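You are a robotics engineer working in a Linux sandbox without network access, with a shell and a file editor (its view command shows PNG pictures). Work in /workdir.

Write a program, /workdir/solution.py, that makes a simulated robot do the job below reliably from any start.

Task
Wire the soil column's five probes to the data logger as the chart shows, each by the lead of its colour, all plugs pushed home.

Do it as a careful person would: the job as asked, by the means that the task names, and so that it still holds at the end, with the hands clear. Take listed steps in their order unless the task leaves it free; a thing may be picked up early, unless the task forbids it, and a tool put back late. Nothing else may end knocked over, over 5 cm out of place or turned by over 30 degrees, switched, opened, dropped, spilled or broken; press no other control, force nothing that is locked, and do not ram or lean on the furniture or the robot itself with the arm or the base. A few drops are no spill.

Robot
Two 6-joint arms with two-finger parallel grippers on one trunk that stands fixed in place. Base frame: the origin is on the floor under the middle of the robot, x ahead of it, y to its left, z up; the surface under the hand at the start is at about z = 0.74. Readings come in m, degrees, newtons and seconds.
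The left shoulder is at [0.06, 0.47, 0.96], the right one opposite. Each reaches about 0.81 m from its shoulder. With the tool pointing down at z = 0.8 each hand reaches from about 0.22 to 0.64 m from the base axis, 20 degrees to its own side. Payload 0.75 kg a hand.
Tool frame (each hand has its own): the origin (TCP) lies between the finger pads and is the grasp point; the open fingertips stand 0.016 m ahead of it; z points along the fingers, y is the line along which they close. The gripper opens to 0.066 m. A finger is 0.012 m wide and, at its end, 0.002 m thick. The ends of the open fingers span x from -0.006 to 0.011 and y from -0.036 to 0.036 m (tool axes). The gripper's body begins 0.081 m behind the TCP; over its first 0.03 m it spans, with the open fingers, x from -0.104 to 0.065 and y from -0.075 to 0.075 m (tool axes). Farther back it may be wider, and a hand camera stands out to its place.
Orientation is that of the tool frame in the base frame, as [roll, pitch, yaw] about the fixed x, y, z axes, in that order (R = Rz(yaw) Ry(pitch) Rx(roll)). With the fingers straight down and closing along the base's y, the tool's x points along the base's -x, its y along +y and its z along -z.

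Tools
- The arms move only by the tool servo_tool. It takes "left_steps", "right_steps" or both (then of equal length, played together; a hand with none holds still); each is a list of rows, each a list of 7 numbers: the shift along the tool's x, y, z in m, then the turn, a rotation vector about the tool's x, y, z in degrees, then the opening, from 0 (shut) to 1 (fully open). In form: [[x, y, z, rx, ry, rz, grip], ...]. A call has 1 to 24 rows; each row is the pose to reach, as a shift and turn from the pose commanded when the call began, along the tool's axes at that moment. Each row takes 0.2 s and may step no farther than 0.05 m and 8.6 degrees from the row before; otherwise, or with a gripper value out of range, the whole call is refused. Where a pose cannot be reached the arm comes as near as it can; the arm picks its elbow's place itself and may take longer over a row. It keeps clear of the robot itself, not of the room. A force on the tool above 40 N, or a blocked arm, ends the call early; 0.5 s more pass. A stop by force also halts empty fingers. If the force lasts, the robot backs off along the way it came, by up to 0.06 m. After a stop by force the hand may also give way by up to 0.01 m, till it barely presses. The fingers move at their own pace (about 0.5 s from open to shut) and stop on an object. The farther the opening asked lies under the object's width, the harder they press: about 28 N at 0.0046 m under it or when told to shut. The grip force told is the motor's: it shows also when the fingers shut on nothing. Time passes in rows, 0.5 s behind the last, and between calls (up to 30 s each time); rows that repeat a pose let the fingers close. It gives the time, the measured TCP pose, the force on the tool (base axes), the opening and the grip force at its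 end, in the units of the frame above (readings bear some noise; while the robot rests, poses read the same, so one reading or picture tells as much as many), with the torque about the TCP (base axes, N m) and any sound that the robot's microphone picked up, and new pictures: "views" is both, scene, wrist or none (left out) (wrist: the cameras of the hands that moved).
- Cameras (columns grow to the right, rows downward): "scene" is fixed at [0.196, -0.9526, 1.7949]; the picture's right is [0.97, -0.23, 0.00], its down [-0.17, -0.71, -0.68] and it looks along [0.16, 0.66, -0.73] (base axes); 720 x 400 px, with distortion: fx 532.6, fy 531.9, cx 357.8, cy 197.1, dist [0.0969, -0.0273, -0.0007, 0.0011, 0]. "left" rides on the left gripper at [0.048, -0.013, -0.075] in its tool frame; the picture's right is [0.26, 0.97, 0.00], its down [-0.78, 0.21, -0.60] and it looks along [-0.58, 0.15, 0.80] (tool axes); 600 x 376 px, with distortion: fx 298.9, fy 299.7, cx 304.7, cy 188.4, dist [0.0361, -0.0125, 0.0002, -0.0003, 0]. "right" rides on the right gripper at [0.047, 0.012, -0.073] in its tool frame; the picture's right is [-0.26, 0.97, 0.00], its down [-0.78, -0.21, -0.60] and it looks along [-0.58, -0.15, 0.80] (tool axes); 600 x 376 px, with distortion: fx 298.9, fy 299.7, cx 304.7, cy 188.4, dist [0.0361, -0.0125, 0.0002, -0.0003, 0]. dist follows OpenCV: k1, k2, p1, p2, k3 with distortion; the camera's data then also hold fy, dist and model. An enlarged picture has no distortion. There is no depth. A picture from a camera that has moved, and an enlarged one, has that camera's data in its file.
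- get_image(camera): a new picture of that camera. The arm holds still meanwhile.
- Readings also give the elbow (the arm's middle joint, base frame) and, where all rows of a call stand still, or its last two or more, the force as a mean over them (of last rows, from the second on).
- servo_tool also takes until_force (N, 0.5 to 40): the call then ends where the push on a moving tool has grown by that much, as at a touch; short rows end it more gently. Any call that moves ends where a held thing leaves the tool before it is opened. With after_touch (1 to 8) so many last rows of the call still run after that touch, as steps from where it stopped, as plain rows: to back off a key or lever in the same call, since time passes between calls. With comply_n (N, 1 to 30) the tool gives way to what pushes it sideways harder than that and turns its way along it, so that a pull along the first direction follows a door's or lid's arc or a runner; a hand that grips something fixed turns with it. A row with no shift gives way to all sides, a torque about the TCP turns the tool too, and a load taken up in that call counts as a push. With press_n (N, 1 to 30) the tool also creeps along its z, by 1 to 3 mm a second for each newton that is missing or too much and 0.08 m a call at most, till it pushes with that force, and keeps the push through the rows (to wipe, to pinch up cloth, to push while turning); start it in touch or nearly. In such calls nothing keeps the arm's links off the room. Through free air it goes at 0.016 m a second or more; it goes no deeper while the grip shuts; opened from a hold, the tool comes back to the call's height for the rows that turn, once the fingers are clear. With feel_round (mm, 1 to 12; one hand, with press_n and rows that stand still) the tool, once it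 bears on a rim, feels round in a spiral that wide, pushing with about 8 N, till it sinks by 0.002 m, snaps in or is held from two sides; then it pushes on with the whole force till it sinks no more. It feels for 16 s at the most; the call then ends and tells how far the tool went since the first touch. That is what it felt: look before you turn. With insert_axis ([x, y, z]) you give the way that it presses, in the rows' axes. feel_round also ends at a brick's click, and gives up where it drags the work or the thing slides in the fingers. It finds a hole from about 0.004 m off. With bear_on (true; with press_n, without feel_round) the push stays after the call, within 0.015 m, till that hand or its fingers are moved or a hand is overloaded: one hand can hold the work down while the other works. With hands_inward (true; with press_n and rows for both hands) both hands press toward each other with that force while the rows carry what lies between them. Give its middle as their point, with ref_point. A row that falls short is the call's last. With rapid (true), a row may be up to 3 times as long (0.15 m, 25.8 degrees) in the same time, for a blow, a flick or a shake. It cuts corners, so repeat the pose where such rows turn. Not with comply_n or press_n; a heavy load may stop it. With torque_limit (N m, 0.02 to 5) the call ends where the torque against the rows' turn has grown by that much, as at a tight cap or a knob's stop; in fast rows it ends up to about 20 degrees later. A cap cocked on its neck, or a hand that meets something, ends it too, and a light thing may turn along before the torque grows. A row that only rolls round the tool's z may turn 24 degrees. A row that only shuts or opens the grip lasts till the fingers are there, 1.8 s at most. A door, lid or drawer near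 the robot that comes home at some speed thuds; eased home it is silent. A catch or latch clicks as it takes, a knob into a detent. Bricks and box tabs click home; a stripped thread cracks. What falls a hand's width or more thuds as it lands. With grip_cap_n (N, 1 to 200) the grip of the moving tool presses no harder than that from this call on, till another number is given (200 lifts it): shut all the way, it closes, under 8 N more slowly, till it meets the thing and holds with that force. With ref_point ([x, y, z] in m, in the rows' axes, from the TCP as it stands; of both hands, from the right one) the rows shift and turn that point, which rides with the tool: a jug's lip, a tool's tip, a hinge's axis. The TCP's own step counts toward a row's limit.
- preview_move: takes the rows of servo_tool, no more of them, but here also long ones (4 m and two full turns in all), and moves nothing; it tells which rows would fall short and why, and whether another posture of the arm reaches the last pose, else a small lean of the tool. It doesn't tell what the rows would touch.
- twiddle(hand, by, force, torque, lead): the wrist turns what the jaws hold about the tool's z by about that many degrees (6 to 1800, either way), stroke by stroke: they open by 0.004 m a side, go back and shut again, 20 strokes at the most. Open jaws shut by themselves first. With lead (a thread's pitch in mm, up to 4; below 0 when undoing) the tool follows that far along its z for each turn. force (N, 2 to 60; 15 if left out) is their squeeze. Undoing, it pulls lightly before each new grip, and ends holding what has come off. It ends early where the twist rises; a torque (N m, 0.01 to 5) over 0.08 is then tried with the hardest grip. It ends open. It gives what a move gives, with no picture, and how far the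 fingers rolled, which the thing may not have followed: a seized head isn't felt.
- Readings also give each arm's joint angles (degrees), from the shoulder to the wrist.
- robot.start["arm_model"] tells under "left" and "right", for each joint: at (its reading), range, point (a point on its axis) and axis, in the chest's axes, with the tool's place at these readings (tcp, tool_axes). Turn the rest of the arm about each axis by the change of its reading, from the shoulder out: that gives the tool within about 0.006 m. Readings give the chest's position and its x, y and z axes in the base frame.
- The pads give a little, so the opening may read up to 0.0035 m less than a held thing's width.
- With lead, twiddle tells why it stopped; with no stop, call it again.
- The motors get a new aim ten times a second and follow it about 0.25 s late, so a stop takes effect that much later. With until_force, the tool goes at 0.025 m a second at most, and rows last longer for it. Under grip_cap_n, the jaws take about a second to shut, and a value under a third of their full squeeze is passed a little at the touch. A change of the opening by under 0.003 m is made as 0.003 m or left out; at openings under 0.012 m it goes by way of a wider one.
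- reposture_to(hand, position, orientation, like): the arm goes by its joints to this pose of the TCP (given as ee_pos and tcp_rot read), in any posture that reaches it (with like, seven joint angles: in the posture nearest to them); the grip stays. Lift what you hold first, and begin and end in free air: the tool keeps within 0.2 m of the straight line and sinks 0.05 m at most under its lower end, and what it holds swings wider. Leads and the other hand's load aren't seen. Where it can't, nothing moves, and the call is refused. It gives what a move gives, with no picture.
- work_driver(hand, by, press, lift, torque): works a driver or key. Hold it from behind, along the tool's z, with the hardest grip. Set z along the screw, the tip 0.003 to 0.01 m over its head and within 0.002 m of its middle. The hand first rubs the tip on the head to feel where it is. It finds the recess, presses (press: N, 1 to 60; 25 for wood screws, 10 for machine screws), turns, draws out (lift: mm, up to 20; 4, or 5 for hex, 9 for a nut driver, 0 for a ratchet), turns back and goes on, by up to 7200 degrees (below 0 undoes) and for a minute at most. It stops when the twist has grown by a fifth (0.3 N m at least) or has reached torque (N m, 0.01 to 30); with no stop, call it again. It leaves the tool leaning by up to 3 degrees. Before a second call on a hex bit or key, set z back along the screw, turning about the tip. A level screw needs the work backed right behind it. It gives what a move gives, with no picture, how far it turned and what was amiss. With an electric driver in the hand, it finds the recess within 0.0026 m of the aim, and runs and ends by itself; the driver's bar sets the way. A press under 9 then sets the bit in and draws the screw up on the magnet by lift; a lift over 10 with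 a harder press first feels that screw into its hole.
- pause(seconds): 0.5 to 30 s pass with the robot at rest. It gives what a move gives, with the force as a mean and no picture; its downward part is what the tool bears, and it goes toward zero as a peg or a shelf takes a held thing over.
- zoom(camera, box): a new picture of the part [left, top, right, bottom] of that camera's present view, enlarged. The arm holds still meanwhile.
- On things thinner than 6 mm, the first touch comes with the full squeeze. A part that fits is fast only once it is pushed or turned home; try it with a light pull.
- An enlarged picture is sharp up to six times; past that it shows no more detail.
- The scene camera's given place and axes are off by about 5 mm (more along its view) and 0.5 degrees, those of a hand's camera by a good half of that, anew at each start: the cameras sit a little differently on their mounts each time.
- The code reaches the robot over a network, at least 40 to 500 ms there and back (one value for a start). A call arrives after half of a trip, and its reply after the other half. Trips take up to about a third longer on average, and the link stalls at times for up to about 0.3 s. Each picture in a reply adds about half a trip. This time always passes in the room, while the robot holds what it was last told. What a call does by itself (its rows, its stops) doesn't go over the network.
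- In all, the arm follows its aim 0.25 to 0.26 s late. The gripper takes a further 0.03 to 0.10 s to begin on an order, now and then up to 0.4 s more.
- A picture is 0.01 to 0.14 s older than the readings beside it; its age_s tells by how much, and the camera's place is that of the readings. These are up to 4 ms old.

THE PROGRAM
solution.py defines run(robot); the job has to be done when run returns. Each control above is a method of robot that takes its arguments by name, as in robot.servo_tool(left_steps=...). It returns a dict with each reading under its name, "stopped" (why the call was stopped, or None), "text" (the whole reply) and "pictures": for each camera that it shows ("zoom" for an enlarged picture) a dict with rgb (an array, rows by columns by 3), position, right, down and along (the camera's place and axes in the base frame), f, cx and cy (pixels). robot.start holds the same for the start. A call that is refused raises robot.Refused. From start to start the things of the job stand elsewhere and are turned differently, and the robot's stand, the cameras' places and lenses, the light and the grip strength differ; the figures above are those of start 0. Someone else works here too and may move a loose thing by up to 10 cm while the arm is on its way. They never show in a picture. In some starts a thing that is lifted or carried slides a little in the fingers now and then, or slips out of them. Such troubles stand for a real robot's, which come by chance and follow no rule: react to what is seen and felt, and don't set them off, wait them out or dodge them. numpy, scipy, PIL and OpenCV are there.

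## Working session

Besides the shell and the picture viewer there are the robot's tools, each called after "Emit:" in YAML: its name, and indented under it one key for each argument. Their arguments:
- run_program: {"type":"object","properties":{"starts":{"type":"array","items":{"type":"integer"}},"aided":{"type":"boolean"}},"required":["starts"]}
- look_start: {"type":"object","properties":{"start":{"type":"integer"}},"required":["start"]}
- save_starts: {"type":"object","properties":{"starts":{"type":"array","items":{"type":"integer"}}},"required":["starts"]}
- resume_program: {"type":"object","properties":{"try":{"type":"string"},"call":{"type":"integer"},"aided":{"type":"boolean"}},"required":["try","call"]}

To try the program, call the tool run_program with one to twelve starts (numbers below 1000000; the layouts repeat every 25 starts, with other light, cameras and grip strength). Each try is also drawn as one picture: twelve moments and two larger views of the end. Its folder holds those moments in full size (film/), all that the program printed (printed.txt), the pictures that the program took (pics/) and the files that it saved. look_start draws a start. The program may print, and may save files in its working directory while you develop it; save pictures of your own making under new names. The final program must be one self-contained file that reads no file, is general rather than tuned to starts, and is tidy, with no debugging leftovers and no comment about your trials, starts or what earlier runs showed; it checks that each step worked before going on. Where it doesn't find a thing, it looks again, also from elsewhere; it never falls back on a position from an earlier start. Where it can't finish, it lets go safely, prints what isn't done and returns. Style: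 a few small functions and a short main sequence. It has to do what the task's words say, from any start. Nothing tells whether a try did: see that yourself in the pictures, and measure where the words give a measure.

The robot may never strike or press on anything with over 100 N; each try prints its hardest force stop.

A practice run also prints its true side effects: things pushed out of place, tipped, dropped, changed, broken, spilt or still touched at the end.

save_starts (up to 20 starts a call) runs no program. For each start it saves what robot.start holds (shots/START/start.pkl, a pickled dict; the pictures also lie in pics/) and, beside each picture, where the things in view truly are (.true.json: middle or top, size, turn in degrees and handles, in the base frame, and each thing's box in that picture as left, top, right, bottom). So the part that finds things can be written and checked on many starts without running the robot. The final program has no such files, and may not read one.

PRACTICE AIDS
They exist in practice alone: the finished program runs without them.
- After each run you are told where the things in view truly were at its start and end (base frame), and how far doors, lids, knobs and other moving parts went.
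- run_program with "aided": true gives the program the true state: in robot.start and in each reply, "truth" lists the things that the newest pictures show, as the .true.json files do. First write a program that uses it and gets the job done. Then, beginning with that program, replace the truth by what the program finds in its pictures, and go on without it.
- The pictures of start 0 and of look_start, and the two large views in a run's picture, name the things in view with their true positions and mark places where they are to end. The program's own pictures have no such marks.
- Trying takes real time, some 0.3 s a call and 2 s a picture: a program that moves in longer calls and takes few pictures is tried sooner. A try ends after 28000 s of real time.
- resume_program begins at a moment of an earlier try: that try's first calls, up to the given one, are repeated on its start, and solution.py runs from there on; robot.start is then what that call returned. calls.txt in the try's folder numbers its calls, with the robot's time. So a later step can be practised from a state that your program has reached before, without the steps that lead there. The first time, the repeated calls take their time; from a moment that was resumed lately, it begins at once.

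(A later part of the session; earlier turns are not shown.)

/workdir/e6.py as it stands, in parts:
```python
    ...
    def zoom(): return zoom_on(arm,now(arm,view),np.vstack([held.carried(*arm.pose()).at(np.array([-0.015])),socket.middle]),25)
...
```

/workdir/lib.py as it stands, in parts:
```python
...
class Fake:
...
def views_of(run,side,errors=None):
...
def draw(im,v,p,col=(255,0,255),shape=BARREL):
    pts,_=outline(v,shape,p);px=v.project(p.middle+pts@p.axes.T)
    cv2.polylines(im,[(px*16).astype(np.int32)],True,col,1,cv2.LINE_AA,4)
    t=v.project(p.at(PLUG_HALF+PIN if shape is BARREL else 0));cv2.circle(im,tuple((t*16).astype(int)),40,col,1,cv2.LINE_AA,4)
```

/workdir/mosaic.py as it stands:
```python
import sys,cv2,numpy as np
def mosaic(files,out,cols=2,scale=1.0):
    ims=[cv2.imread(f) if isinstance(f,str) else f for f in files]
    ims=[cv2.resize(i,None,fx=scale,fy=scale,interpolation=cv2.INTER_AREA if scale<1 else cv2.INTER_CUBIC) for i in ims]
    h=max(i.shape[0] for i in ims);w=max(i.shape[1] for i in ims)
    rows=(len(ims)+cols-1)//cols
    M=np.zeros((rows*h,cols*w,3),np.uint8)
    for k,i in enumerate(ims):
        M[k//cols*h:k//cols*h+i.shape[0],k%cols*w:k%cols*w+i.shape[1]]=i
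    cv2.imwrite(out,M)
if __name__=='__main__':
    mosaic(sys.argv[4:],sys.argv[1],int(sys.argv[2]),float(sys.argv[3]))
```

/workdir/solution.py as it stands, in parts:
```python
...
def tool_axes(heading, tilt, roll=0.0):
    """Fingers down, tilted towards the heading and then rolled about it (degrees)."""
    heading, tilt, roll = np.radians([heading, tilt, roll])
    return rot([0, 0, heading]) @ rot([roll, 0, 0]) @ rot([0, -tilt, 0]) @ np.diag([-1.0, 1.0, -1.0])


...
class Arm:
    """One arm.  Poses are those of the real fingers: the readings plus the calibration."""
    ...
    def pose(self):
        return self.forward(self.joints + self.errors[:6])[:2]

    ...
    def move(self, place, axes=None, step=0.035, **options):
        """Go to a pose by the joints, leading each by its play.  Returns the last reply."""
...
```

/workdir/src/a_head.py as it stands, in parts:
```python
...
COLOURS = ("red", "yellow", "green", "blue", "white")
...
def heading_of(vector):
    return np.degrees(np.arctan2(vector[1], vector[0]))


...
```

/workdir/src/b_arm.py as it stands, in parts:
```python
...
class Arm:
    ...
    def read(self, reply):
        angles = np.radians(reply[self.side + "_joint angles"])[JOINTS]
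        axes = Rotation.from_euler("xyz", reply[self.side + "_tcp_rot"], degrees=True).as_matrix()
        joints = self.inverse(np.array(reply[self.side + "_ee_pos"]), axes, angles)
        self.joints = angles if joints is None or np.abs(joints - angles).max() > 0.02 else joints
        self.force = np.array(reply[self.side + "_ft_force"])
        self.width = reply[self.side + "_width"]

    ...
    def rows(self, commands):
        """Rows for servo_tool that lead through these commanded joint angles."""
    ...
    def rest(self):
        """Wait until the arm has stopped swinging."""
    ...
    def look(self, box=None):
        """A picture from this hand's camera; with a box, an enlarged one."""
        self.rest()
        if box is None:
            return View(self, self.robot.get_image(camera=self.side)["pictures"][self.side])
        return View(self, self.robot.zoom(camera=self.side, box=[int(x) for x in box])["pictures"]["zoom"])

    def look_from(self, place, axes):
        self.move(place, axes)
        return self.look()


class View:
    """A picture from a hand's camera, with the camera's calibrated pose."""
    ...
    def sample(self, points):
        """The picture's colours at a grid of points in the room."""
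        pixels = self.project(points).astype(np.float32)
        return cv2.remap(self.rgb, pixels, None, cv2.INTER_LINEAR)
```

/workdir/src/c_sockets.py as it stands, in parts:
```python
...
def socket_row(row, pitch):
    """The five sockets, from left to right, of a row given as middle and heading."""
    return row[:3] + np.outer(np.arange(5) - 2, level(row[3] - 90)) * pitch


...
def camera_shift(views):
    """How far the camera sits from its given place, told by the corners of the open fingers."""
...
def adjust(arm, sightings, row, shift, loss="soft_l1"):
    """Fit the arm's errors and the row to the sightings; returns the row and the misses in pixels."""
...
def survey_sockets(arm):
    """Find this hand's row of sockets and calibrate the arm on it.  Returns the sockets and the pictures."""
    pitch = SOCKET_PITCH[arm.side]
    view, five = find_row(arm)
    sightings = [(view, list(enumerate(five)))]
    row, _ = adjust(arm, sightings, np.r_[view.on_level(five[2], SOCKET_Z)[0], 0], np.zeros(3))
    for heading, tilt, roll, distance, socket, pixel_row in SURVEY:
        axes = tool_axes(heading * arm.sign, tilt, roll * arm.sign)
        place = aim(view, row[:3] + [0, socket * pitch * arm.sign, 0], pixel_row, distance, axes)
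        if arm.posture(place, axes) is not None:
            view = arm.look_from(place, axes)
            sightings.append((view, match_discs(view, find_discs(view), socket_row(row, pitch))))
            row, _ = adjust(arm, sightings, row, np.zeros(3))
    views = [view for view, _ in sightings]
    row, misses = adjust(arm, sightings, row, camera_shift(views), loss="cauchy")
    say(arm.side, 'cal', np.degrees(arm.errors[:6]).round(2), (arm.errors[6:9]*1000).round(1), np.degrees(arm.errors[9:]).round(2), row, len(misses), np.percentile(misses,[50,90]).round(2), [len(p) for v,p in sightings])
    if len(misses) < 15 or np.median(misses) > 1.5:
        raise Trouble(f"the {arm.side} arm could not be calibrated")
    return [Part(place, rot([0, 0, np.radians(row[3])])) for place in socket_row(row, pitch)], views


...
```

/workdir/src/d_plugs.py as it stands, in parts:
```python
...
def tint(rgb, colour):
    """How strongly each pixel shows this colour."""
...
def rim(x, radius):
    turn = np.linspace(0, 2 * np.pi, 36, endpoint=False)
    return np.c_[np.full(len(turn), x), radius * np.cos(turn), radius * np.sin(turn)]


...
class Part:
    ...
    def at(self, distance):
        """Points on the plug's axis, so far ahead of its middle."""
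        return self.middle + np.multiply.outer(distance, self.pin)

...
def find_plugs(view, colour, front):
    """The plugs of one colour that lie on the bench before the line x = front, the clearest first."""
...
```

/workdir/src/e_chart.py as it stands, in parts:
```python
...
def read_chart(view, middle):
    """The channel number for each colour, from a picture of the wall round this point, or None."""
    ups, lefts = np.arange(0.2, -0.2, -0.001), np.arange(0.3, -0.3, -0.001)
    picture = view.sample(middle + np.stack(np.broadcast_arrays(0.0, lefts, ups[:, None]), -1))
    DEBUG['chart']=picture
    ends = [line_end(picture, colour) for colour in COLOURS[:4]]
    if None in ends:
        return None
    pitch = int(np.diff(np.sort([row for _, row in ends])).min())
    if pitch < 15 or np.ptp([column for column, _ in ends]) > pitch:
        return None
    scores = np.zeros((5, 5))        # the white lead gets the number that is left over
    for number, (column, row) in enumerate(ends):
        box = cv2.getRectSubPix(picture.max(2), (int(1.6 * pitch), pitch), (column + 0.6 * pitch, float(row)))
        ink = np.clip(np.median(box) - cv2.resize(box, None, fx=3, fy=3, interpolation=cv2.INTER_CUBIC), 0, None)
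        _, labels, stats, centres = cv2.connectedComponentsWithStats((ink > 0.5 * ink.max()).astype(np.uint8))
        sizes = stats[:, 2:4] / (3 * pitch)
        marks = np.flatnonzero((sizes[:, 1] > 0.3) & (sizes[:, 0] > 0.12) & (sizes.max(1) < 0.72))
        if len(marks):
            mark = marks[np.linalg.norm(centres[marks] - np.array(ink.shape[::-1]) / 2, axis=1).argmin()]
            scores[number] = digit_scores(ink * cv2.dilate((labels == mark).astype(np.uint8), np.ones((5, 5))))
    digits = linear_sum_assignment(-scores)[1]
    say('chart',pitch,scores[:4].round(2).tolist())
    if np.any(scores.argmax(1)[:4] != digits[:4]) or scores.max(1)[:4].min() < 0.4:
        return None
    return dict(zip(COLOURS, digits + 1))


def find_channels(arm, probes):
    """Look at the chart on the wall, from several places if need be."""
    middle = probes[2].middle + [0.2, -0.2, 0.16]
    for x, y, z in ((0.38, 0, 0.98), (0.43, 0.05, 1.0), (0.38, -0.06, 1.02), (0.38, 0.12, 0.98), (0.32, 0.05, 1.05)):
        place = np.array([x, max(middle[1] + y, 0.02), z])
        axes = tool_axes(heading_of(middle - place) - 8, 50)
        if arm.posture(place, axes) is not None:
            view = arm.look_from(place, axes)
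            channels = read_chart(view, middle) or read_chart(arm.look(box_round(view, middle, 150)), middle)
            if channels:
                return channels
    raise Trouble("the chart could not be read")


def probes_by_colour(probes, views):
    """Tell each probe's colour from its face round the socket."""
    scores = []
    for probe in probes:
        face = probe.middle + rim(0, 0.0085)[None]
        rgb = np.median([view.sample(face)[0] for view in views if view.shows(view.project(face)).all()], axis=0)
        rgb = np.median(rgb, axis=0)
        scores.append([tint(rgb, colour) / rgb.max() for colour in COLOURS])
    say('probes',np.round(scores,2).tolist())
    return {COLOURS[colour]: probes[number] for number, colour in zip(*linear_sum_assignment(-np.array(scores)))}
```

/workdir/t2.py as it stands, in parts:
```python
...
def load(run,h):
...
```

View /workdir/v/a.png

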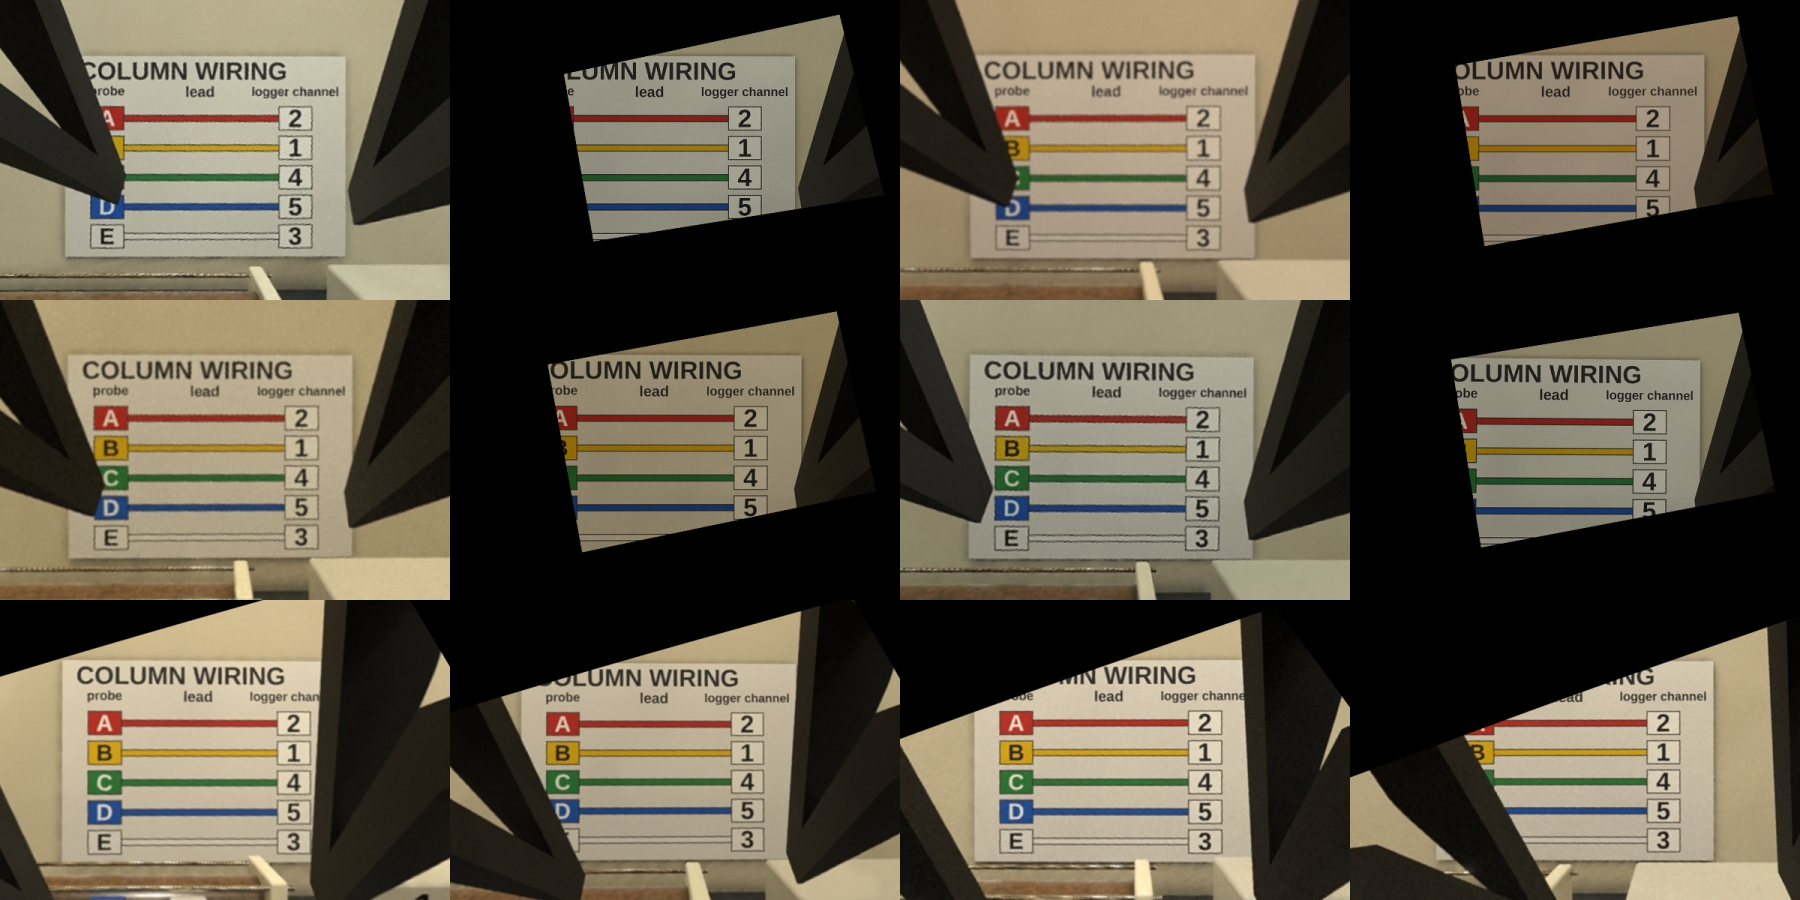

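```bash
cd /workdir; python3 - <<'E'
s=open('src/e_chart.py').read()
s=s.replace('''            view = arm.look_from(place, axes)
            channels = read_chart(view, middle) or read_chart(arm.look(box_round(view, middle, 150)), middle)
''','''            channels = read_chart(arm.look_from(place, axes), middle)
''')
s=s.replace("    DEBUG['chart']=picture\n","")
a=s.index('def probes_by_colour')
s=s[:a]+'''def probes_by_colour(probes, sightings):
    """Tell each probe's colour from its face round the socket."""
    scores = []
    for number, probe in enumerate(probes):
        face = probe.middle + rim(0, 0.0085)[None]
        rgb = np.median(np.vstack([view.sample(face)[0] for view, pairs in sightings if number in dict(pairs)]), axis=0)
        scores.append([tint(rgb, colour) / rgb.max() for colour in COLOURS])
    return {COLOURS[colour]: probes[number] for number, colour in zip(*linear_sum_assignment(-np.array(scores)))}


'''
open('src/e_chart.py','w').write(s)
s=open('src/c_sockets.py').read()
s=s.replace('''    views = [view for view, _ in sightings]
    row, misses = adjust(arm, sightings, row, camera_shift(views), loss="cauchy")''','''    row, misses = adjust(arm, sightings, row, camera_shift([view for view, _ in sightings]), loss="cauchy")''')
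s=s.replace("for place in socket_row(row, pitch)], views","for place in socket_row(row, pitch)], sightings").replace("Returns the sockets and the pictures.","Returns the sockets and the sightings.")
open('src/c_sockets.py','w').write(s)
E
cat > t21.py <<'E'
from lib import *
import sys
ims=[];rows=[]
for s,side in ((1,'left'),(1,'right'),(8,'left'),(8,'right'),(10,'left'),(10,'right'),(19,'left')):
    run='runs/014_start%d'%s
    e,S=pickle.load(open(run+'/%s.pkl'%side,'rb'))
    a,V=views_of(run,side,e)
    L=pickle.load(open(run+'/log.pkl','rb'))
    T={(t['name'],t['centre'][1]>0):np.array(t['centre']) for l in L for t in l[2].get('truth',[]) if 'plug' in t['name']}
    t0=time.time()
    for v in V[-4:]:
        im=v.rgb[...,::-1].copy()
        for c in COLOURS:
            for p in find_plugs(v,c,S[:,0].mean()):
                d=min([(np.linalg.norm(p.at(0.002)-x),k) for k,x in T.items() if k[0].startswith(c)])
                ok=d[0]<0.015
                rows.append((ok,p.quality,p.evidence,p.resp,c,s,side,v.call,((p.at(0.002)-T[d[1]])*1000).round(1) if ok else p.middle.round(3),round(heading_of(p.pin))))
                draw(im,v,p,(0,255,0) if ok else (255,0,255))
        ims.append(im)
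    print(time.time()-t0)
for r in sorted(rows,key=lambda r:(r[0],r[1])):
    if r[0] or r[1]>0.5: print(r[0],'q%.2f e%.2f r%3d'%r[1:4],*r[4:])
mosaic(ims[:16],'v/a.png',4,0.8)
E
python3 t21.py
```

```text
4.6422438621521
4.40727424621582
4.30476975440979
4.034409523010254
4.754789113998413
3.624009370803833
5.006590366363525
False q0.52 e0.05 r 44 red 1 left 12 [0.579 0.353 0.748] -91
False q0.52 e0.03 r128 white 1 left 12 [0.592 0.021 0.747] -17
False q0.52 e0.63 r 40 blue 1 left 15 [0.571 0.423 0.747] 164
False q0.52 e0.64 r 53 yellow 1 right 26 [ 0.495 -0.422  0.745] -88
False q0.52 e0.12 r 37 blue 1 right 26 [ 0.435 -0.428  0.747] 103
False q0.52 e0.25 r103 white 8 left 13 [0.629 0.068 0.747] -8
False q0.52 e0.04 r 54 red 8 left 15 [0.622 0.362 0.747] -91
False q0.52 e0.35 r 29 blue 8 left 16 [0.599 0.45  0.747] 88
False q0.52 e0.49 r 54 green 10 left 13 [0.325 0.361 0.745] 94
False q0.52 e0.45 r 98 white 19 left 16 [0.6   0.512 0.776] -10
False q0.53 e0.04 r 27 green 8 left 14 [0.522 0.304 0.424] -94
False q0.53 e0.83 r 71 red 8 left 15 [0.318 0.271 0.747] 93
False q0.53 e0.31 r 46 green 8 left 15 [0.421 0.337 0.746] 89
False q0.53 e0.54 r107 white 19 left 13 [0.628 0.069 0.749] -8
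False q0.55 e0.02 r 71 yellow 1 left 12 [0.494 0.318 0.734] 84
False q0.55 e0.40 r115 yellow 1 left 13 [0.593 0.243 0.747] 176
False q0.55 e0.07 r104 yellow 1 left 13 [0.593 0.267 0.747] -176
False q0.55 e0.20 r 33 blue 1 right 27 [ 0.545 -0.424  0.449] -90
False q0.56 e0.07 r115 white 1 left 12 [0.591 0.049 0.748] -179
False q0.56 e0.16 r 48 blue 10 left 13 [0.595 0.236 0.766] 90
False q0.56 e0.57 r 96 white 10 left 13 [0.579 0.072 0.806] -8
False q0.56 e0.09 r 84 white 10 left 14 [0.601 0.144 0.782] 90
False q0.56 e0.20 r 37 red 10 right 25 [ 0.591 -0.486  0.41 ] -90
False q0.58 e0.01 r 59 red 1 left 12 [0.555 0.328 0.779] -90
False q0.58 e0.07 r109 yellow 1 left 12 [0.573 0.251 0.771] 0
False q0.58 e0.05 r 54 yellow 1 left 12 [0.557 0.258 0.778] 88
False q0.58 e0.16 r 47 yellow 1 left 12 [0.486 0.306 0.747] -98
False q0.58 e0.60 r 53 green 1 left 12 [0.289 0.442 0.743] 93
False q0.58 e0.21 r 25 blue 8 left 16 [0.619 0.459 0.748] 0
False q0.58 e0.08 r 35 green 10 left 15 [0.63  0.272 0.754] -88
False q0.58 e0.10 r 61 blue 19 left 14 [0.587 0.325 0.771] -89
False q0.58 e0.02 r130 white 19 left 14 [0.603 0.15  0.78 ] 91
False q0.58 e0.02 r 45 green 19 left 15 [0.614 0.286 0.77 ] 92
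False q0.58 e0.07 r 53 red 19 left 16 [0.611 0.427 0.771] -89
False q0.59 e0.20 r113 white 1 right 25 [ 0.544 -0.047  0.789] 18
False q0.59 e0.07 r 48 yellow 8 left 15 [0.603 0.286 0.767] -89
False q0.61 e0.45 r 52 blue 19 left 13 [0.589 0.09  0.77 ] -89
False q0.61 e0.03 r121 white 19 left 13 [0.342 0.437 0.694] 76
False q0.62 e0.04 r 38 green 1 left 12 [0.558 0.187 0.776] -91
False q0.62 e0.01 r 31 blue 8 left 16 [0.586 0.441 0.762] -90
False q0.62 e0.17 r118 white 10 left 13 [0.354 0.492 0.747] 94
False q0.62 e0.12 r 29 blue 10 left 16 [0.619 0.519 0.747] 1
False q0.66 e0.01 r 50 red 1 left 13 [0.542 0.323 0.796] 91
False q0.66 e0.04 r107 yellow 1 left 15 [0.496 0.313 0.731] -87
False q0.66 e0.09 r 35 blue 8 left 16 [0.609 0.46  0.749] -180
False q0.66 e0.00 r 60 blue 19 left 14 [0.59  0.256 0.77 ] 91
False q0.67 e0.07 r 90 white 1 left 15 [0.417 0.592 0.827] 20
False q0.67 e0.12 r 52 blue 8 left 14 [0.578 0.27  0.769] -91
False q0.67 e0.10 r 47 blue 8 left 14 [0.578 0.254 0.769] -92
False q0.67 e0.00 r 44 blue 8 left 14 [0.569 0.346 0.781] -89
False q0.67 e0.57 r 44 blue 8 left 15 [0.584 0.405 0.764] 89
False q0.67 e0.06 r 51 blue 10 left 13 [0.61  0.129 0.75 ] -90
False q0.67 e0.03 r 42 blue 10 left 13 [0.591 0.225 0.77 ] 90
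False q0.67 e0.00 r 46 blue 10 left 15 [0.596 0.397 0.763] 90
False q0.67 e0.00 r 39 blue 10 left 15 [0.598 0.382 0.761] 89
False q0.67 e0.04 r 38 blue 10 left 15 [0.601 0.34  0.758] -89
False q0.67 e0.01 r 57 blue 19 left 13 [0.598 0.129 0.759] -88
False q0.67 e0.05 r 59 blue 19 left 15 [0.585 0.404 0.773] 91
False q0.67 e0.02 r 50 blue 19 left 15 [0.578 0.422 0.78 ] 91
False q0.69 e0.13 r 76 blue 1 left 12 [0.547 0.22  0.767] -90
False q0.69 e0.02 r 62 blue 1 left 13 [0.556 0.317 0.754] 93
False q0.69 e0.08 r 62 blue 1 left 13 [0.562 0.238 0.747] -87
False q0.69 e0.09 r 47 blue 1 left 14 [0.555 0.333 0.754] 89
False q0.69 e0.21 r 36 blue 1 left 15 [0.578 0.427 0.763] -180
False q0.69 e0.94 r 48 blue 1 right 25 [ 0.559 -0.06   0.757] 178
False q0.69 e0.19 r 56 blue 8 left 13 [0.576 0.054 0.771] -91
False q0.69 e0.01 r 47 blue 8 left 13 [0.589 0.067 0.756] -90
False q0.69 e0.05 r 47 blue 8 left 14 [0.574 0.283 0.774] -90
False q0.69 e0.07 r 47 blue 8 left 14 [0.577 0.318 0.772] 88
False q0.69 e0.04 r 45 blue 8 left 15 [0.572 0.33  0.776] 89
False q0.69 e0.05 r 43 blue 8 left 15 [0.587 0.348 0.76 ] 89
False q0.69 e0.58 r 63 white 8 left 16 [0.621 0.434 0.747] -24
False q0.69 e0.05 r 44 blue 10 left 13 [0.593 0.163 0.768] 90
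False q0.69 e0.13 r 39 blue 10 left 15 [0.585 0.321 0.776] -91
False q0.69 e0.01 r 39 blue 10 left 15 [0.589 0.413 0.77 ] 91
False q0.69 e0.08 r 32 blue 10 left 16 [0.592 0.458 0.765] 90
False q0.69 e0.57 r 60 blue 19 left 13 [0.59  0.105 0.768] -89
False q0.69 e0.01 r 51 blue 19 left 13 [0.583 0.134 0.776] -88
False q0.69 e0.88 r 78 yellow 19 left 14 [0.579 0.511 0.719] 84
False q0.69 e0.07 r 58 blue 19 left 14 [0.588 0.194 0.773] 91
False q0.69 e0.05 r 57 blue 19 left 14 [0.589 0.312 0.77 ] -89
False q0.69 e0.08 r 55 blue 19 left 15 [0.583 0.342 0.777] -89
False q0.69 e0.01 r 54 blue 19 left 15 [0.595 0.384 0.762] -89
False q0.69 e0.07 r 50 blue 19 left 15 [0.582 0.331 0.778] -89
False q0.69 e0.06 r 43 blue 19 left 16 [0.579 0.47  0.779] 91
False q0.70 e0.05 r 70 blue 1 left 12 [0.547 0.233 0.767] -88
False q0.70 e0.03 r 68 blue 1 left 12 [0.561 0.024 0.749] -88
False q0.70 e0.60 r 66 green 1 left 13 [0.592 0.186 0.747] 179
False q0.70 e0.05 r 73 blue 1 left 13 [0.549 0.297 0.764] 91
False q0.70 e0.17 r 67 blue 1 left 13 [0.551 0.226 0.761] -89
False q0.70 e0.07 r 66 blue 1 left 13 [0.552 0.283 0.761] 88
False q0.70 e0.24 r 62 blue 1 left 13 [0.543 0.358 0.772] 91
False q0.70 e0.37 r 58 blue 1 left 14 [0.549 0.368 0.763] 90
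False q0.70 e0.03 r 53 blue 1 left 14 [0.547 0.353 0.765] 90
False q0.70 e0.01 r 53 blue 8 left 13 [0.575 0.255 0.774] -90
False q0.70 e0.07 r 48 blue 8 left 13 [0.573 0.243 0.776] -91
False q0.70 e0.07 r 48 blue 8 left 14 [0.575 0.192 0.772] 90
False q0.70 e0.11 r 51 blue 8 left 15 [0.576 0.339 0.772] 89
False q0.70 e0.62 r 57 blue 10 left 13 [0.599 0.102 0.762] -89
False q0.70 e0.14 r 48 blue 10 left 13 [0.595 0.178 0.766] 90
False q0.70 e0.15 r 48 blue 10 left 14 [0.59  0.188 0.772] 90
False q0.70 e0.10 r 44 blue 10 left 15 [0.588 0.335 0.773] -90
False q0.70 e0.04 r 52 blue 19 left 13 [0.588 0.182 0.77 ] 91
False q0.70 e0.02 r 50 blue 19 left 15 [0.582 0.352 0.778] -89
False q0.70 e0.20 r 47 blue 19 left 16 [0.582 0.482 0.775] 91
False q0.72 e0.22 r 76 blue 1 left 12 [0.56  0.294 0.749] 89
False q0.72 e0.52 r 73 blue 1 left 12 [0.553 0.015 0.76 ] -89
False q0.72 e0.23 r 69 blue 1 left 12 [0.561 0.283 0.747] 88
False q0.72 e0.67 r 62 blue 1 left 13 [0.552 0.156 0.762] -89
False q0.72 e0.02 r 59 blue 1 left 14 [0.56  0.317 0.747] 91
False q0.72 e0.14 r164 white 1 left 14 [0.548 0.403 0.805] 179
False q0.72 e0.06 r 71 blue 1 right 25 [ 0.545 -0.018  0.761] 89
False q0.72 e0.26 r 60 blue 1 right 25 [ 0.554 -0.021  0.749] -91
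False q0.72 e0.11 r 49 blue 8 left 13 [0.579 0.192 0.768] -90
False q0.72 e0.00 r 93 white 8 left 13 [0.599 0.005 0.775] -19
False q0.72 e0.16 r 52 blue 8 left 14 [0.573 0.331 0.777] 89
False q0.72 e0.85 r 35 blue 8 right 26 [ 0.619 -0.006  0.748] 176
False q0.72 e0.11 r 47 blue 10 left 14 [0.603 0.249 0.757] 91
False q0.72 e0.17 r 39 blue 10 left 16 [0.598 0.471 0.758] 91
False q0.73 e0.40 r 66 red 1 left 14 [0.569 0.332 0.774] 178
False q0.73 e0.76 r 65 blue 1 left 14 [0.551 0.302 0.761] -88
False q0.75 e0.40 r 76 green 1 left 12 [0.591 0.184 0.748] -179
False q0.75 e0.92 r 85 white 8 left 13 [0.601 0.005 0.764] -21
False q0.75 e0.09 r 34 blue 10 left 16 [0.608 0.479 0.748] 92
False q0.75 e0.02 r 37 red 19 left 13 [0.597 0.587 0.134] 96
False q0.77 e0.17 r 85 red 1 left 13 [0.576 0.319 0.766] 1
False q0.77 e0.96 r 29 blue 8 right 26 [ 0.642 -0.006  0.748] 0
False q0.78 e0.94 r 70 blue 1 left 12 [0.55  0.001 0.764] -89
False q0.78 e0.43 r108 white 1 left 13 [0.581 0.413 0.746] 32
False q0.78 e0.47 r 53 blue 1 left 14 [0.547 0.379 0.765] 91
False q0.78 e0.02 r 40 blue 1 right 25 [ 0.582 -0.061  0.758] 180
False q0.78 e0.48 r 59 blue 8 left 13 [0.579 0.037 0.766] -91
False q0.81 e0.85 r 40 blue 19 left 16 [0.582 0.438 0.777] -88
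False q0.84 e0.86 r 42 blue 8 left 15 [0.572 0.296 0.776] -90
False q0.84 e0.81 r 50 blue 10 left 14 [0.588 0.135 0.774] -90
False q0.84 e0.80 r 25 blue 10 left 16 [0.588 0.435 0.77 ] -89
False q0.84 e0.74 r 66 blue 19 left 14 [0.585 0.13  0.777] -89
False q0.86 e0.62 r 62 blue 1 right 25 [ 0.546 -0.006  0.761] 89
False q0.91 e1.12 r 80 green 1 left 13 [0.289 0.435 0.734] 91
False q0.91 e1.44 r 76 green 10 right 26 [ 0.369 -0.391  0.73 ] -86
False q0.95 e1.35 r115 red 8 left 15 [0.317 0.278 0.738] 92
False q0.95 e1.36 r 80 green 19 left 15 [0.401 0.544 0.728] 90
False q0.97 e1.34 r102 yellow 1 right 26 [ 0.507 -0.423  0.724] -88
False q0.97 e1.40 r 62 blue 10 right 26 [ 0.41  -0.398  0.728] -96
False q0.98 e0.63 r138 yellow 19 left 14 [0.573 0.501 0.726] 74
False q1.00 e1.33 r110 red 1 left 13 [0.371 0.297 0.734] 90
False q1.00 e1.33 r124 yellow 1 left 13 [0.497 0.329 0.728] 92
False q1.00 e1.37 r 88 blue 1 left 13 [0.43  0.286 0.733] 92
False q1.00 e0.66 r125 yellow 1 left 14 [0.498 0.319 0.725] 91
False q1.00 e1.10 r 76 green 8 left 14 [0.426 0.356 0.732] 89
False q1.00 e0.44 r 84 green 8 left 15 [0.426 0.346 0.735] 88
False q1.00 e1.46 r105 yellow 8 right 27 [ 0.507 -0.401  0.724] -94
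False q1.00 e1.45 r 69 green 8 right 27 [ 0.43  -0.384  0.726] -91
False q1.00 e1.35 r 70 blue 8 right 27 [ 0.572 -0.319  0.733] -91
False q1.00 e1.33 r 74 blue 8 right 28 [ 0.572 -0.312  0.733] -90
False q1.00 e1.18 r117 red 10 left 14 [0.585 0.364 0.736] 92
False q1.00 e1.18 r 83 green 10 left 14 [0.327 0.354 0.731] 95
False q1.00 e1.17 r 76 blue 10 left 14 [0.497 0.346 0.733] 85
False q1.00 e1.38 r122 yellow 10 left 15 [0.535 0.519 0.73 ] 93
False q1.00 e1.41 r114 yellow 10 left 16 [0.532 0.509 0.733] 93
False q1.00 e1.19 r129 yellow 10 right 25 [ 0.578 -0.227  0.722] -87
False q1.00 e1.40 r 92 red 10 right 26 [ 0.449 -0.358  0.733] -101
False q1.00 e1.10 r108 red 10 right 27 [ 0.45  -0.349  0.732] -100
False q1.00 e1.29 r106 red 19 left 14 [0.412 0.357 0.732] 95
False q1.00 e1.15 r106 red 19 left 15 [0.412 0.35  0.733] 95
False q1.00 e1.23 r128 yellow 19 left 15 [0.577 0.493 0.722] 85
False q1.00 e1.30 r 95 blue 19 left 15 [0.479 0.542 0.728] 105
False q1.00 e1.41 r114 yellow 19 left 16 [0.572 0.482 0.728] 85
False q1.00 e1.24 r 87 blue 19 left 16 [0.479 0.532 0.728] 104
True q0.31 e0.06 r 26 yellow 10 left 16 [-11.1  -4.2   0.1] 170
True q0.33 e0.16 r 32 green 8 right 26 [ 8.2  2.5 -0.5] -60
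True q0.33 e0.05 r 29 yellow 8 right 28 [-11.    7.6   0.2] -176
True q0.33 e0.07 r 25 red 19 left 15 [-7.1 -1.8  0.1] 179
True q0.34 e0.46 r 93 white 1 left 14 [ 4.3 11.1 -0.3] -75
True q0.36 e0.07 r 29 yellow 1 left 14 [-7.2 -3.2 -0.1] 165
True q0.38 e0.13 r 50 yellow 1 left 15 [  7.3 -11.2  -1.4] -86
True q0.38 e0.77 r 30 blue 1 right 26 [ -3.4 -10.   -0.2] -87
True q0.38 e0.52 r 68 yellow 1 right 27 [-3.7 11.5 -1. ] -91
True q0.38 e0.37 r 30 green 10 left 15 [ 1.1 -5.2 -1.1] 94
True q0.38 e0.19 r 27 yellow 10 right 26 [ 9.1  9.2 -0.2] 6
True q0.38 e0.02 r 26 yellow 19 left 16 [13.1 -0.4  0.4] -9
True q0.38 e0.74 r 44 green 19 left 16 [ 0.6 -5.2 -1.1] 91
True q0.39 e0.68 r 62 red 1 left 13 [ 5.5 -9.8 -0.8] 86
True q0.39 e0.00 r 83 white 1 right 27 [-4.8 13.6  0.2] 89
True q0.39 e0.00 r 78 white 10 right 26 [-4.7 14.1 -0.1] 93
True q0.39 e0.05 r 69 white 19 left 16 [-6.5  5.5 -0.1] 108
True q0.41 e0.80 r 49 green 1 left 14 [  4.3 -10.6  -1.7] 91
True q0.41 e0.00 r 74 white 19 left 15 [ 3.7 -3.2  0.1] 96
True q0.42 e0.90 r 38 blue 8 right 27 [ 1.   9.4 -0.7] -91
True q0.42 e0.69 r 66 yellow 10 right 26 [-3.  12.5 -1.7] -88
True q0.42 e0.58 r 80 white 10 right 26 [-5.  -9.9 -0.1] 78
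True q0.42 e0.90 r 44 blue 10 right 27 [-2.7 12.4 -0.6] -97
True q0.42 e0.07 r 59 red 19 left 15 [ 5.4 -4.4 -0.7] 98
True q0.44 e0.82 r 64 yellow 1 left 13 [ 6.3 -7.  -1.1] 91
True q0.44 e0.70 r 45 green 1 right 26 [-3.8  7.7 -0.5] -90
True q0.44 e0.83 r 62 red 1 right 27 [-4.3  8.7 -0.4] -91
True q0.44 e0.46 r 77 white 8 left 15 [-10.3   6.5   1.1] -97
True q0.44 e0.21 r 39 blue 10 left 15 [ 1.9 -9.7 -0.8] 85
True q0.45 e0.86 r 49 green 8 right 28 [ 0.9 11.  -1. ] -91
True q0.45 e0.26 r 48 green 8 right 28 [  0.4 -12.4  -0.9] -91
True q0.45 e0.90 r 60 red 10 left 15 [ 4.6 -7.8 -0.5] 93
True q0.45 e0.17 r 40 blue 10 right 27 [ -5.4 -12.9  -0.6] -96
True q0.45 e0.79 r 71 yellow 19 left 15 [ 1.4  0.6 -1.7] 84
True q0.47 e0.77 r 49 green 1 right 27 [-4.  10.2 -0.6] -91
True q0.47 e0.42 r 58 yellow 8 left 14 [-8.   9.6 -0.4] 85
True q0.47 e0.37 r 36 green 8 right 27 [  0.2 -13.6  -1. ] -91
True q0.47 e0.49 r 37 blue 8 right 27 [  1.1 -12.5  -1. ] -89
True q0.47 e0.29 r 47 green 10 right 27 [ -3.6 -12.   -0.4] -87
True q0.47 e0.89 r 50 blue 19 left 16 [ 6.3 -1.1 -6.3] 105
True q0.48 e0.37 r 88 white 1 right 28 [-4.8 -8.4  0.6] 85
True q0.48 e0.43 r 67 red 8 right 28 [  1.1 -13.1  -0. ] -88
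True q0.48 e0.44 r 58 yellow 10 left 16 [ 1.3 14.5 -1.3] 94
True q0.48 e0.88 r 52 blue 19 left 15 [ 3.6  1.1 -1. ] 104
True q0.50 e0.29 r 43 green 1 right 27 [ -4.1 -12.3  -0.6] -90
True q0.50 e0.96 r 52 blue 1 right 27 [-4.6  4.9 -0.3] -89
True q0.50 e1.01 r 69 yellow 8 left 14 [-10.2  -9.    0.1] 85
True q0.50 e0.43 r 60 yellow 8 left 15 [-8.8  5.7 -0.2] 86
True q0.50 e0.25 r 42 green 8 left 15 [-11.2   7.5  -0.5] 88
True q0.50 e0.21 r 75 white 8 right 26 [ 1.  -1.5 -0.2] -84
True q0.50 e0.42 r 77 white 8 right 27 [ 1.7 -8.2  0.7] 95
True q0.50 e0.95 r 66 red 10 left 14 [ 4.9 -1.2 -0.1] 91
True q0.50 e0.85 r 72 yellow 10 right 25 [-4.2  5.7 -1.1] -87
True q0.52 e0.87 r 43 green 8 left 14 [-11.9  -9.1  -0.3] 89
True q0.52 e0.75 r 56 yellow 8 right 27 [  0.7 -12.5  -0.8] -93
True q0.52 e0.88 r 38 green 8 right 27 [ 0.4  6.4 -0.5] -90
True q0.52 e0.96 r 68 yellow 10 left 15 [ 3.2 -2.5 -0.9] 92
True q0.52 e0.97 r 55 red 10 right 26 [-2.5  5.  -0.3] -100
True q0.52 e0.51 r 31 blue 10 right 26 [ -5.6 -12.6  -0.9] -96
True q0.52 e0.48 r 58 red 10 right 27 [ -4.9 -10.4  -0.7] -100
True q0.53 e0.28 r 68 yellow 1 left 14 [ 6.  -7.5 -1. ] 93
True q0.53 e0.96 r 59 yellow 8 right 27 [ 1.6  5.4 -0.3] -94
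True q0.53 e0.48 r 40 blue 8 right 28 [  1.4 -10.   -1.2] -91
True q0.53 e0.80 r 50 green 10 left 14 [ 1.7 -2.2 -0.5] 94
True q0.53 e0.88 r 45 green 10 right 26 [-5.2  5.4  0. ] -87
True q0.53 e0.45 r 39 green 10 right 26 [ -4.  -12.7  -0.6] -86
True q0.53 e0.94 r 62 red 19 left 14 [ 4.4  0.4 -0.6] 95
True q0.53 e0.86 r 78 yellow 19 left 14 [ 1.   3.5 -1.5] 84
True q0.55 e1.08 r 59 yellow 1 right 26 [-3.8  1.3 -0.7] -88
True q0.55 e0.94 r 43 green 19 left 15 [ 0.5  3.  -0.7] 91
True q0.56 e0.69 r 81 blue 1 left 12 [ 5.6  8.6 -0.8] 91
True q0.56 e0.45 r 44 green 1 left 15 [ 4.4  9.2 -3.1] 90
True q0.56 e0.57 r 61 red 8 left 15 [-13.1   6.1  -0.3] 92
True q0.58 e0.48 r 57 yellow 10 left 13 [ 2.4 -1.   0.7] 92
True q0.58 e1.27 r 37 blue 10 right 26 [-4.2  2.7 -0.4] -96
True q0.62 e1.00 r 47 green 1 left 13 [ 4.5 -0.6 -0.6] 91
True q0.62 e0.75 r 53 yellow 8 left 13 [-8.3  5.2 -0.1] 84
True q0.64 e0.59 r143 white 19 left 14 [ 2.2 11.5  0.4] 95
True q0.66 e0.56 r 67 green 10 left 15 [ 0.9  0.9 -9.8] 94
True q0.67 e0.69 r107 yellow 8 left 13 [-10.   -8.1   0.2] 84
True q0.77 e0.55 r165 white 1 right 25 [-4.7 -3.7  0.8] -91
True q0.77 e0.55 r171 white 10 left 13 [0.3 6.4 0.2] 94
True q0.78 e0.60 r150 white 8 left 13 [-11.2   1.1   0.6] 84
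True q0.81 e1.04 r100 green 1 left 12 [ 3.8  5.1 -1.2] 91
True q0.86 e1.10 r106 green 10 left 13 [ 0.8  6.  -1. ] 95
True q0.88 e0.27 r113 red 1 right 25 [-4.1 -7.   0.5] -89
True q0.89 e0.93 r133 white 10 right 25 [-4.4 -3.4 -0.3] -87
True q0.91 e1.13 r103 red 8 left 13 [-12.9   0.8  -0.9] 93
True q0.94 e0.15 r163 white 1 right 26 [-4.7 -2.9  1.1] 87
True q0.95 e0.34 r166 white 1 left 12 [ 5.8  6.  -0.5] 90
True q0.95 e1.34 r 78 green 1 left 15 [  3.7  -2.2 -11.9] 90
True q0.95 e0.64 r 98 green 1 right 25 [-3.8 -6.3 -0.7] -93
True q0.95 e1.28 r 84 green 1 right 27 [-5.1  0.6 -9.6] -90
True q0.95 e0.12 r114 red 10 left 13 [3.5 4.6 1. ] -113
True q0.95 e1.43 r 86 green 10 left 16 [ 0.4 -0.4 -6.9] 94
True q0.97 e1.09 r159 white 1 left 14 [ 6.   1.  -6.3] 90
True q0.97 e0.98 r155 white 1 right 28 [-4.5 -0.9 -1.1] -91
True q0.98 e0.90 r146 white 1 left 13 [ 6.2  4.4 -5.7] 90
True q0.98 e0.89 r163 white 1 right 27 [-5.2 -3.2 -0.9] -91
True q1.00 e1.31 r 90 green 1 left 14 [  3.3   3.5 -11. ] 91
True q1.00 e1.35 r 83 green 1 right 26 [ -5.1  -5.3 -10.9] -90
True q1.00 e1.39 r109 red 1 right 27 [-4.  -3.7 -5.5] -91
True q1.00 e1.37 r122 yellow 1 right 27 [  1.2  -4.5 -10. ] -90
True q1.00 e1.38 r 94 blue 1 right 27 [-1.3 -5.5 -8.4] -89
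True q1.00 e1.25 r112 red 8 left 14 [-13.1  -0.5  -2.3] 92
True q1.00 e1.18 r114 yellow 8 left 14 [ -1.4   2.  -11.5] 85
True q1.00 e1.17 r 77 blue 8 left 14 [  0.8   5.7 -11.7] 89
True q1.00 e1.29 r115 yellow 8 left 15 [-4.  -6.5 -8.1] 84
True q1.00 e1.16 r 80 blue 8 left 15 [-7.8 -4.  -0.3] 89
True q1.00 e0.76 r127 white 8 left 15 [-11.2  -1.7   0.4] 83
True q1.00 e0.99 r 75 blue 8 right 26 [ 1.5 -4.8 -1.5] -77
True q1.00 e0.92 r130 white 8 right 27 [ 1.1 -1.1  0. ] -85
True q1.00 e1.39 r124 red 8 right 28 [ 0.9 -1.9 -1. ] -89
True q1.00 e1.43 r123 yellow 8 right 28 [  7.8  -1.4 -12.6] -95
True q1.00 e1.37 r 91 green 8 right 28 [  4.3   0.2 -12.2] -91
True q1.00 e1.38 r105 red 10 left 15 [10.9  3.2 -8.9] 91
True q1.00 e1.35 r 68 blue 10 left 15 [  8.8   1.5 -11.4] 84
True q1.00 e0.97 r126 white 10 left 15 [-0.   4.6  1. ] 95
True q1.00 e1.40 r120 yellow 10 right 26 [  5.   -1.6 -11.4] -87
True q1.00 e0.91 r148 white 10 right 26 [-3.3 -2.3 -2.2] -87
True q1.00 e1.39 r 90 green 10 right 27 [-3.4 -1.  -5.6] -87
True q1.00 e1.31 r 79 blue 10 right 27 [-2.  -0.5 -8.8] -96
True q1.00 e0.99 r144 white 19 left 15 [ 2.9  8.9 -1.9] 95
True q1.00 e1.25 r 80 green 19 left 16 [  2.5   9.1 -10. ] 91
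```

View /workdir/v/a.png

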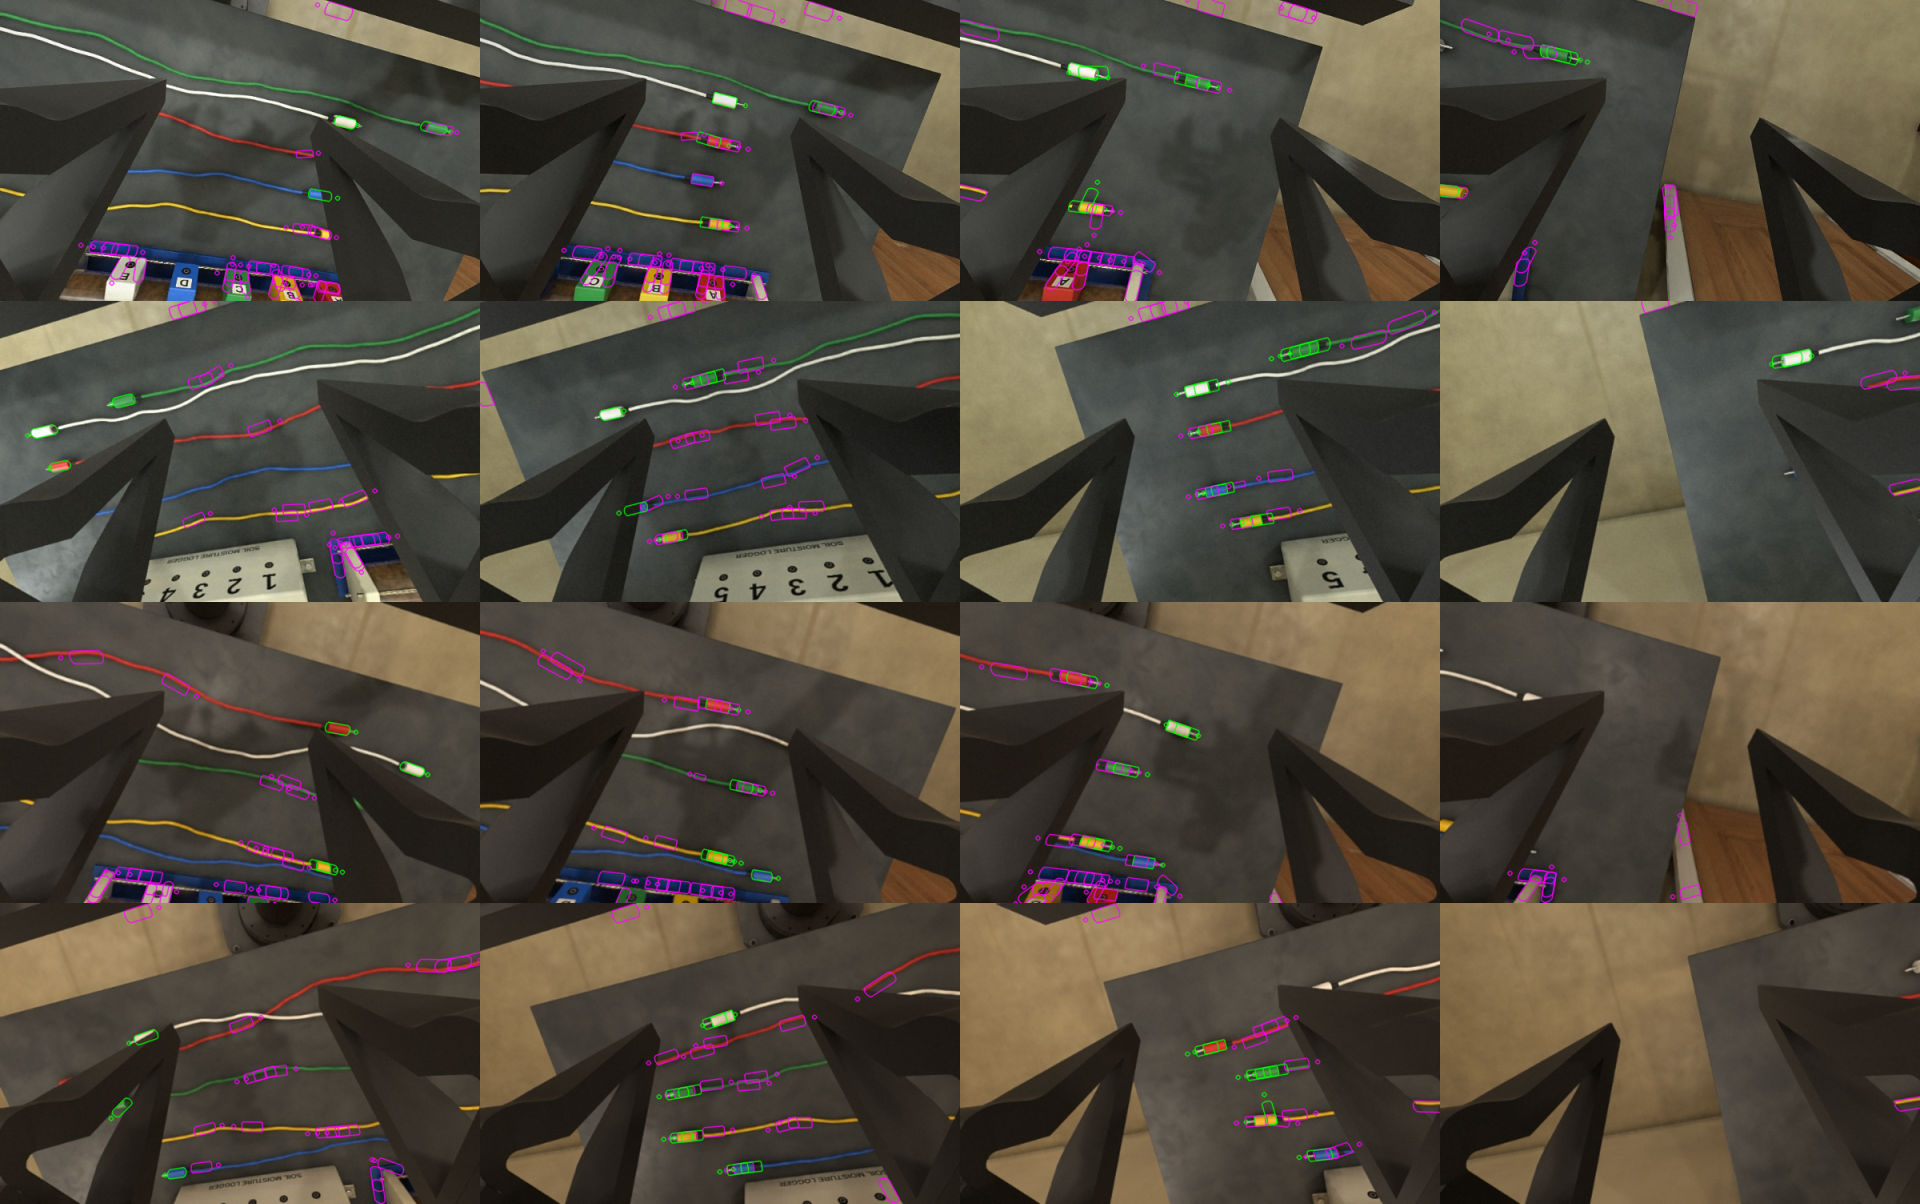

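```bash
cd /workdir; cat > e10.py <<'E'

def main(robot):
    arm=Arm(robot,'right')
    cam=robot.start['pictures']['scene']
    C=np.array(cam['position']);R=np.array([cam['right'],cam['down'],cam['along']]).T
    for axes in (tool_axes(-90,-35),tool_axes(0,0,-35)):
        arm.opening=0.026
        arm.move([0.36,-0.5,1.0],axes);arm.rest()
        p,A=arm.pose();c=(p-A[:,2]*0.05-C)@R;px=c[:2]/c[2]*cam['f']+[cam['cx'],cam['cy']]
        robot.zoom(camera='scene',box=[int(x) for x in np.r_[px-[110,61],px+[110,61]]])
E
cat src/*.py e10.py > solution.py
```

```text
(no output)
```

Emit:
run_program:
  starts: [0]
  aided: true

```text
start 0: the program ran to its end; ended at 16 s after 8 calls; force stops 0; side effects: none; picture: runs/016_start0/film.png
truly, at the start (base frame, m): red lead middle [0.492, -0.068, 0.743]; red plug middle [0.525, 0.294, 0.747], turned 180.0 degrees; red plug middle [0.458, -0.431, 0.747], turned -4.0 degrees; yellow lead middle [0.505, 0.019, 0.744]; yellow plug middle [0.519, 0.382, 0.747], turned -4.0 degrees; yellow plug middle [0.494, -0.345, 0.747], turned 178.0 degrees; green lead middle [0.262, -0.02, 0.743]; green plug middle [0.272, 0.345, 0.747], turned 178.0 degrees; green plug middle [0.253, -0.385, 0.747], turned 173.0 degrees; blue lead middle [0.374, 0.036, 0.743]; blue plug middle [0.368, 0.401, 0.747], turned 164.0 degrees; blue plug middle [0.38, -0.329, 0.747], turned -180.0 degrees; white lead middle [0.304, 0.015, 0.743]; white plug middle [0.312, 0.38, 0.747], turned 4.0 degrees; white plug middle [0.295, -0.35, 0.747], turned 178.0 degrees
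truly, at the end (base frame, m): red lead middle [0.492, -0.068, 0.743]; red plug middle [0.525, 0.294, 0.747], turned 180.0 degrees; red plug middle [0.458, -0.431, 0.747], turned -4.0 degrees; yellow lead middle [0.505, 0.019, 0.744]; yellow plug middle [0.519, 0.382, 0.747], turned -4.0 degrees; yellow plug middle [0.494, -0.345, 0.747], turned 178.0 degrees; green lead middle [0.262, -0.02, 0.743]; green plug middle [0.272, 0.345, 0.747], turned 178.0 degrees; green plug middle [0.253, -0.385, 0.747], turned 173.0 degrees; blue lead middle [0.374, 0.036, 0.743]; blue plug middle [0.368, 0.401, 0.747], turned 164.0 degrees; blue plug middle [0.38, -0.329, 0.747], turned -180.0 degrees; white lead middle [0.304, 0.015, 0.743]; white plug middle [0.312, 0.38, 0.747], turned 4.0 degrees; white plug middle [0.295, -0.35, 0.747], turned 178.0 degrees
```

```bash
cd /workdir; cat > t22.py <<'E'
from lib import *
L=pickle.load(open('runs/016_start0/log.pkl','rb'));a=Arm(Fake(L[0][2]),'right');ims=[]
for n,k,o in L:
    if 'right_ee_pos' in o:a.read(o)
    if n=='zoom':
        v=View(a,o['pictures']['zoom']);p,A=a.pose()
        u=A[:,1] if not ims else A[:,0]
        z,w=np.arange(-0.13,0.04,0.0002),np.arange(-0.11,0.11,0.0002)
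        im=v.sample(p+z[:,None,None]*A[:,2]+w[None,:,None]*u)[...,::-1]
        im=(255*(im/255.)**0.6).astype(np.uint8).copy()
        im[::50,::4]=(0,255,255);im[::4,::50]=(0,255,255)
        ims.append(im)
mosaic(ims,'v/a.png',2,0.85)
E
python3 t22.py
```

```text
(no output)
```

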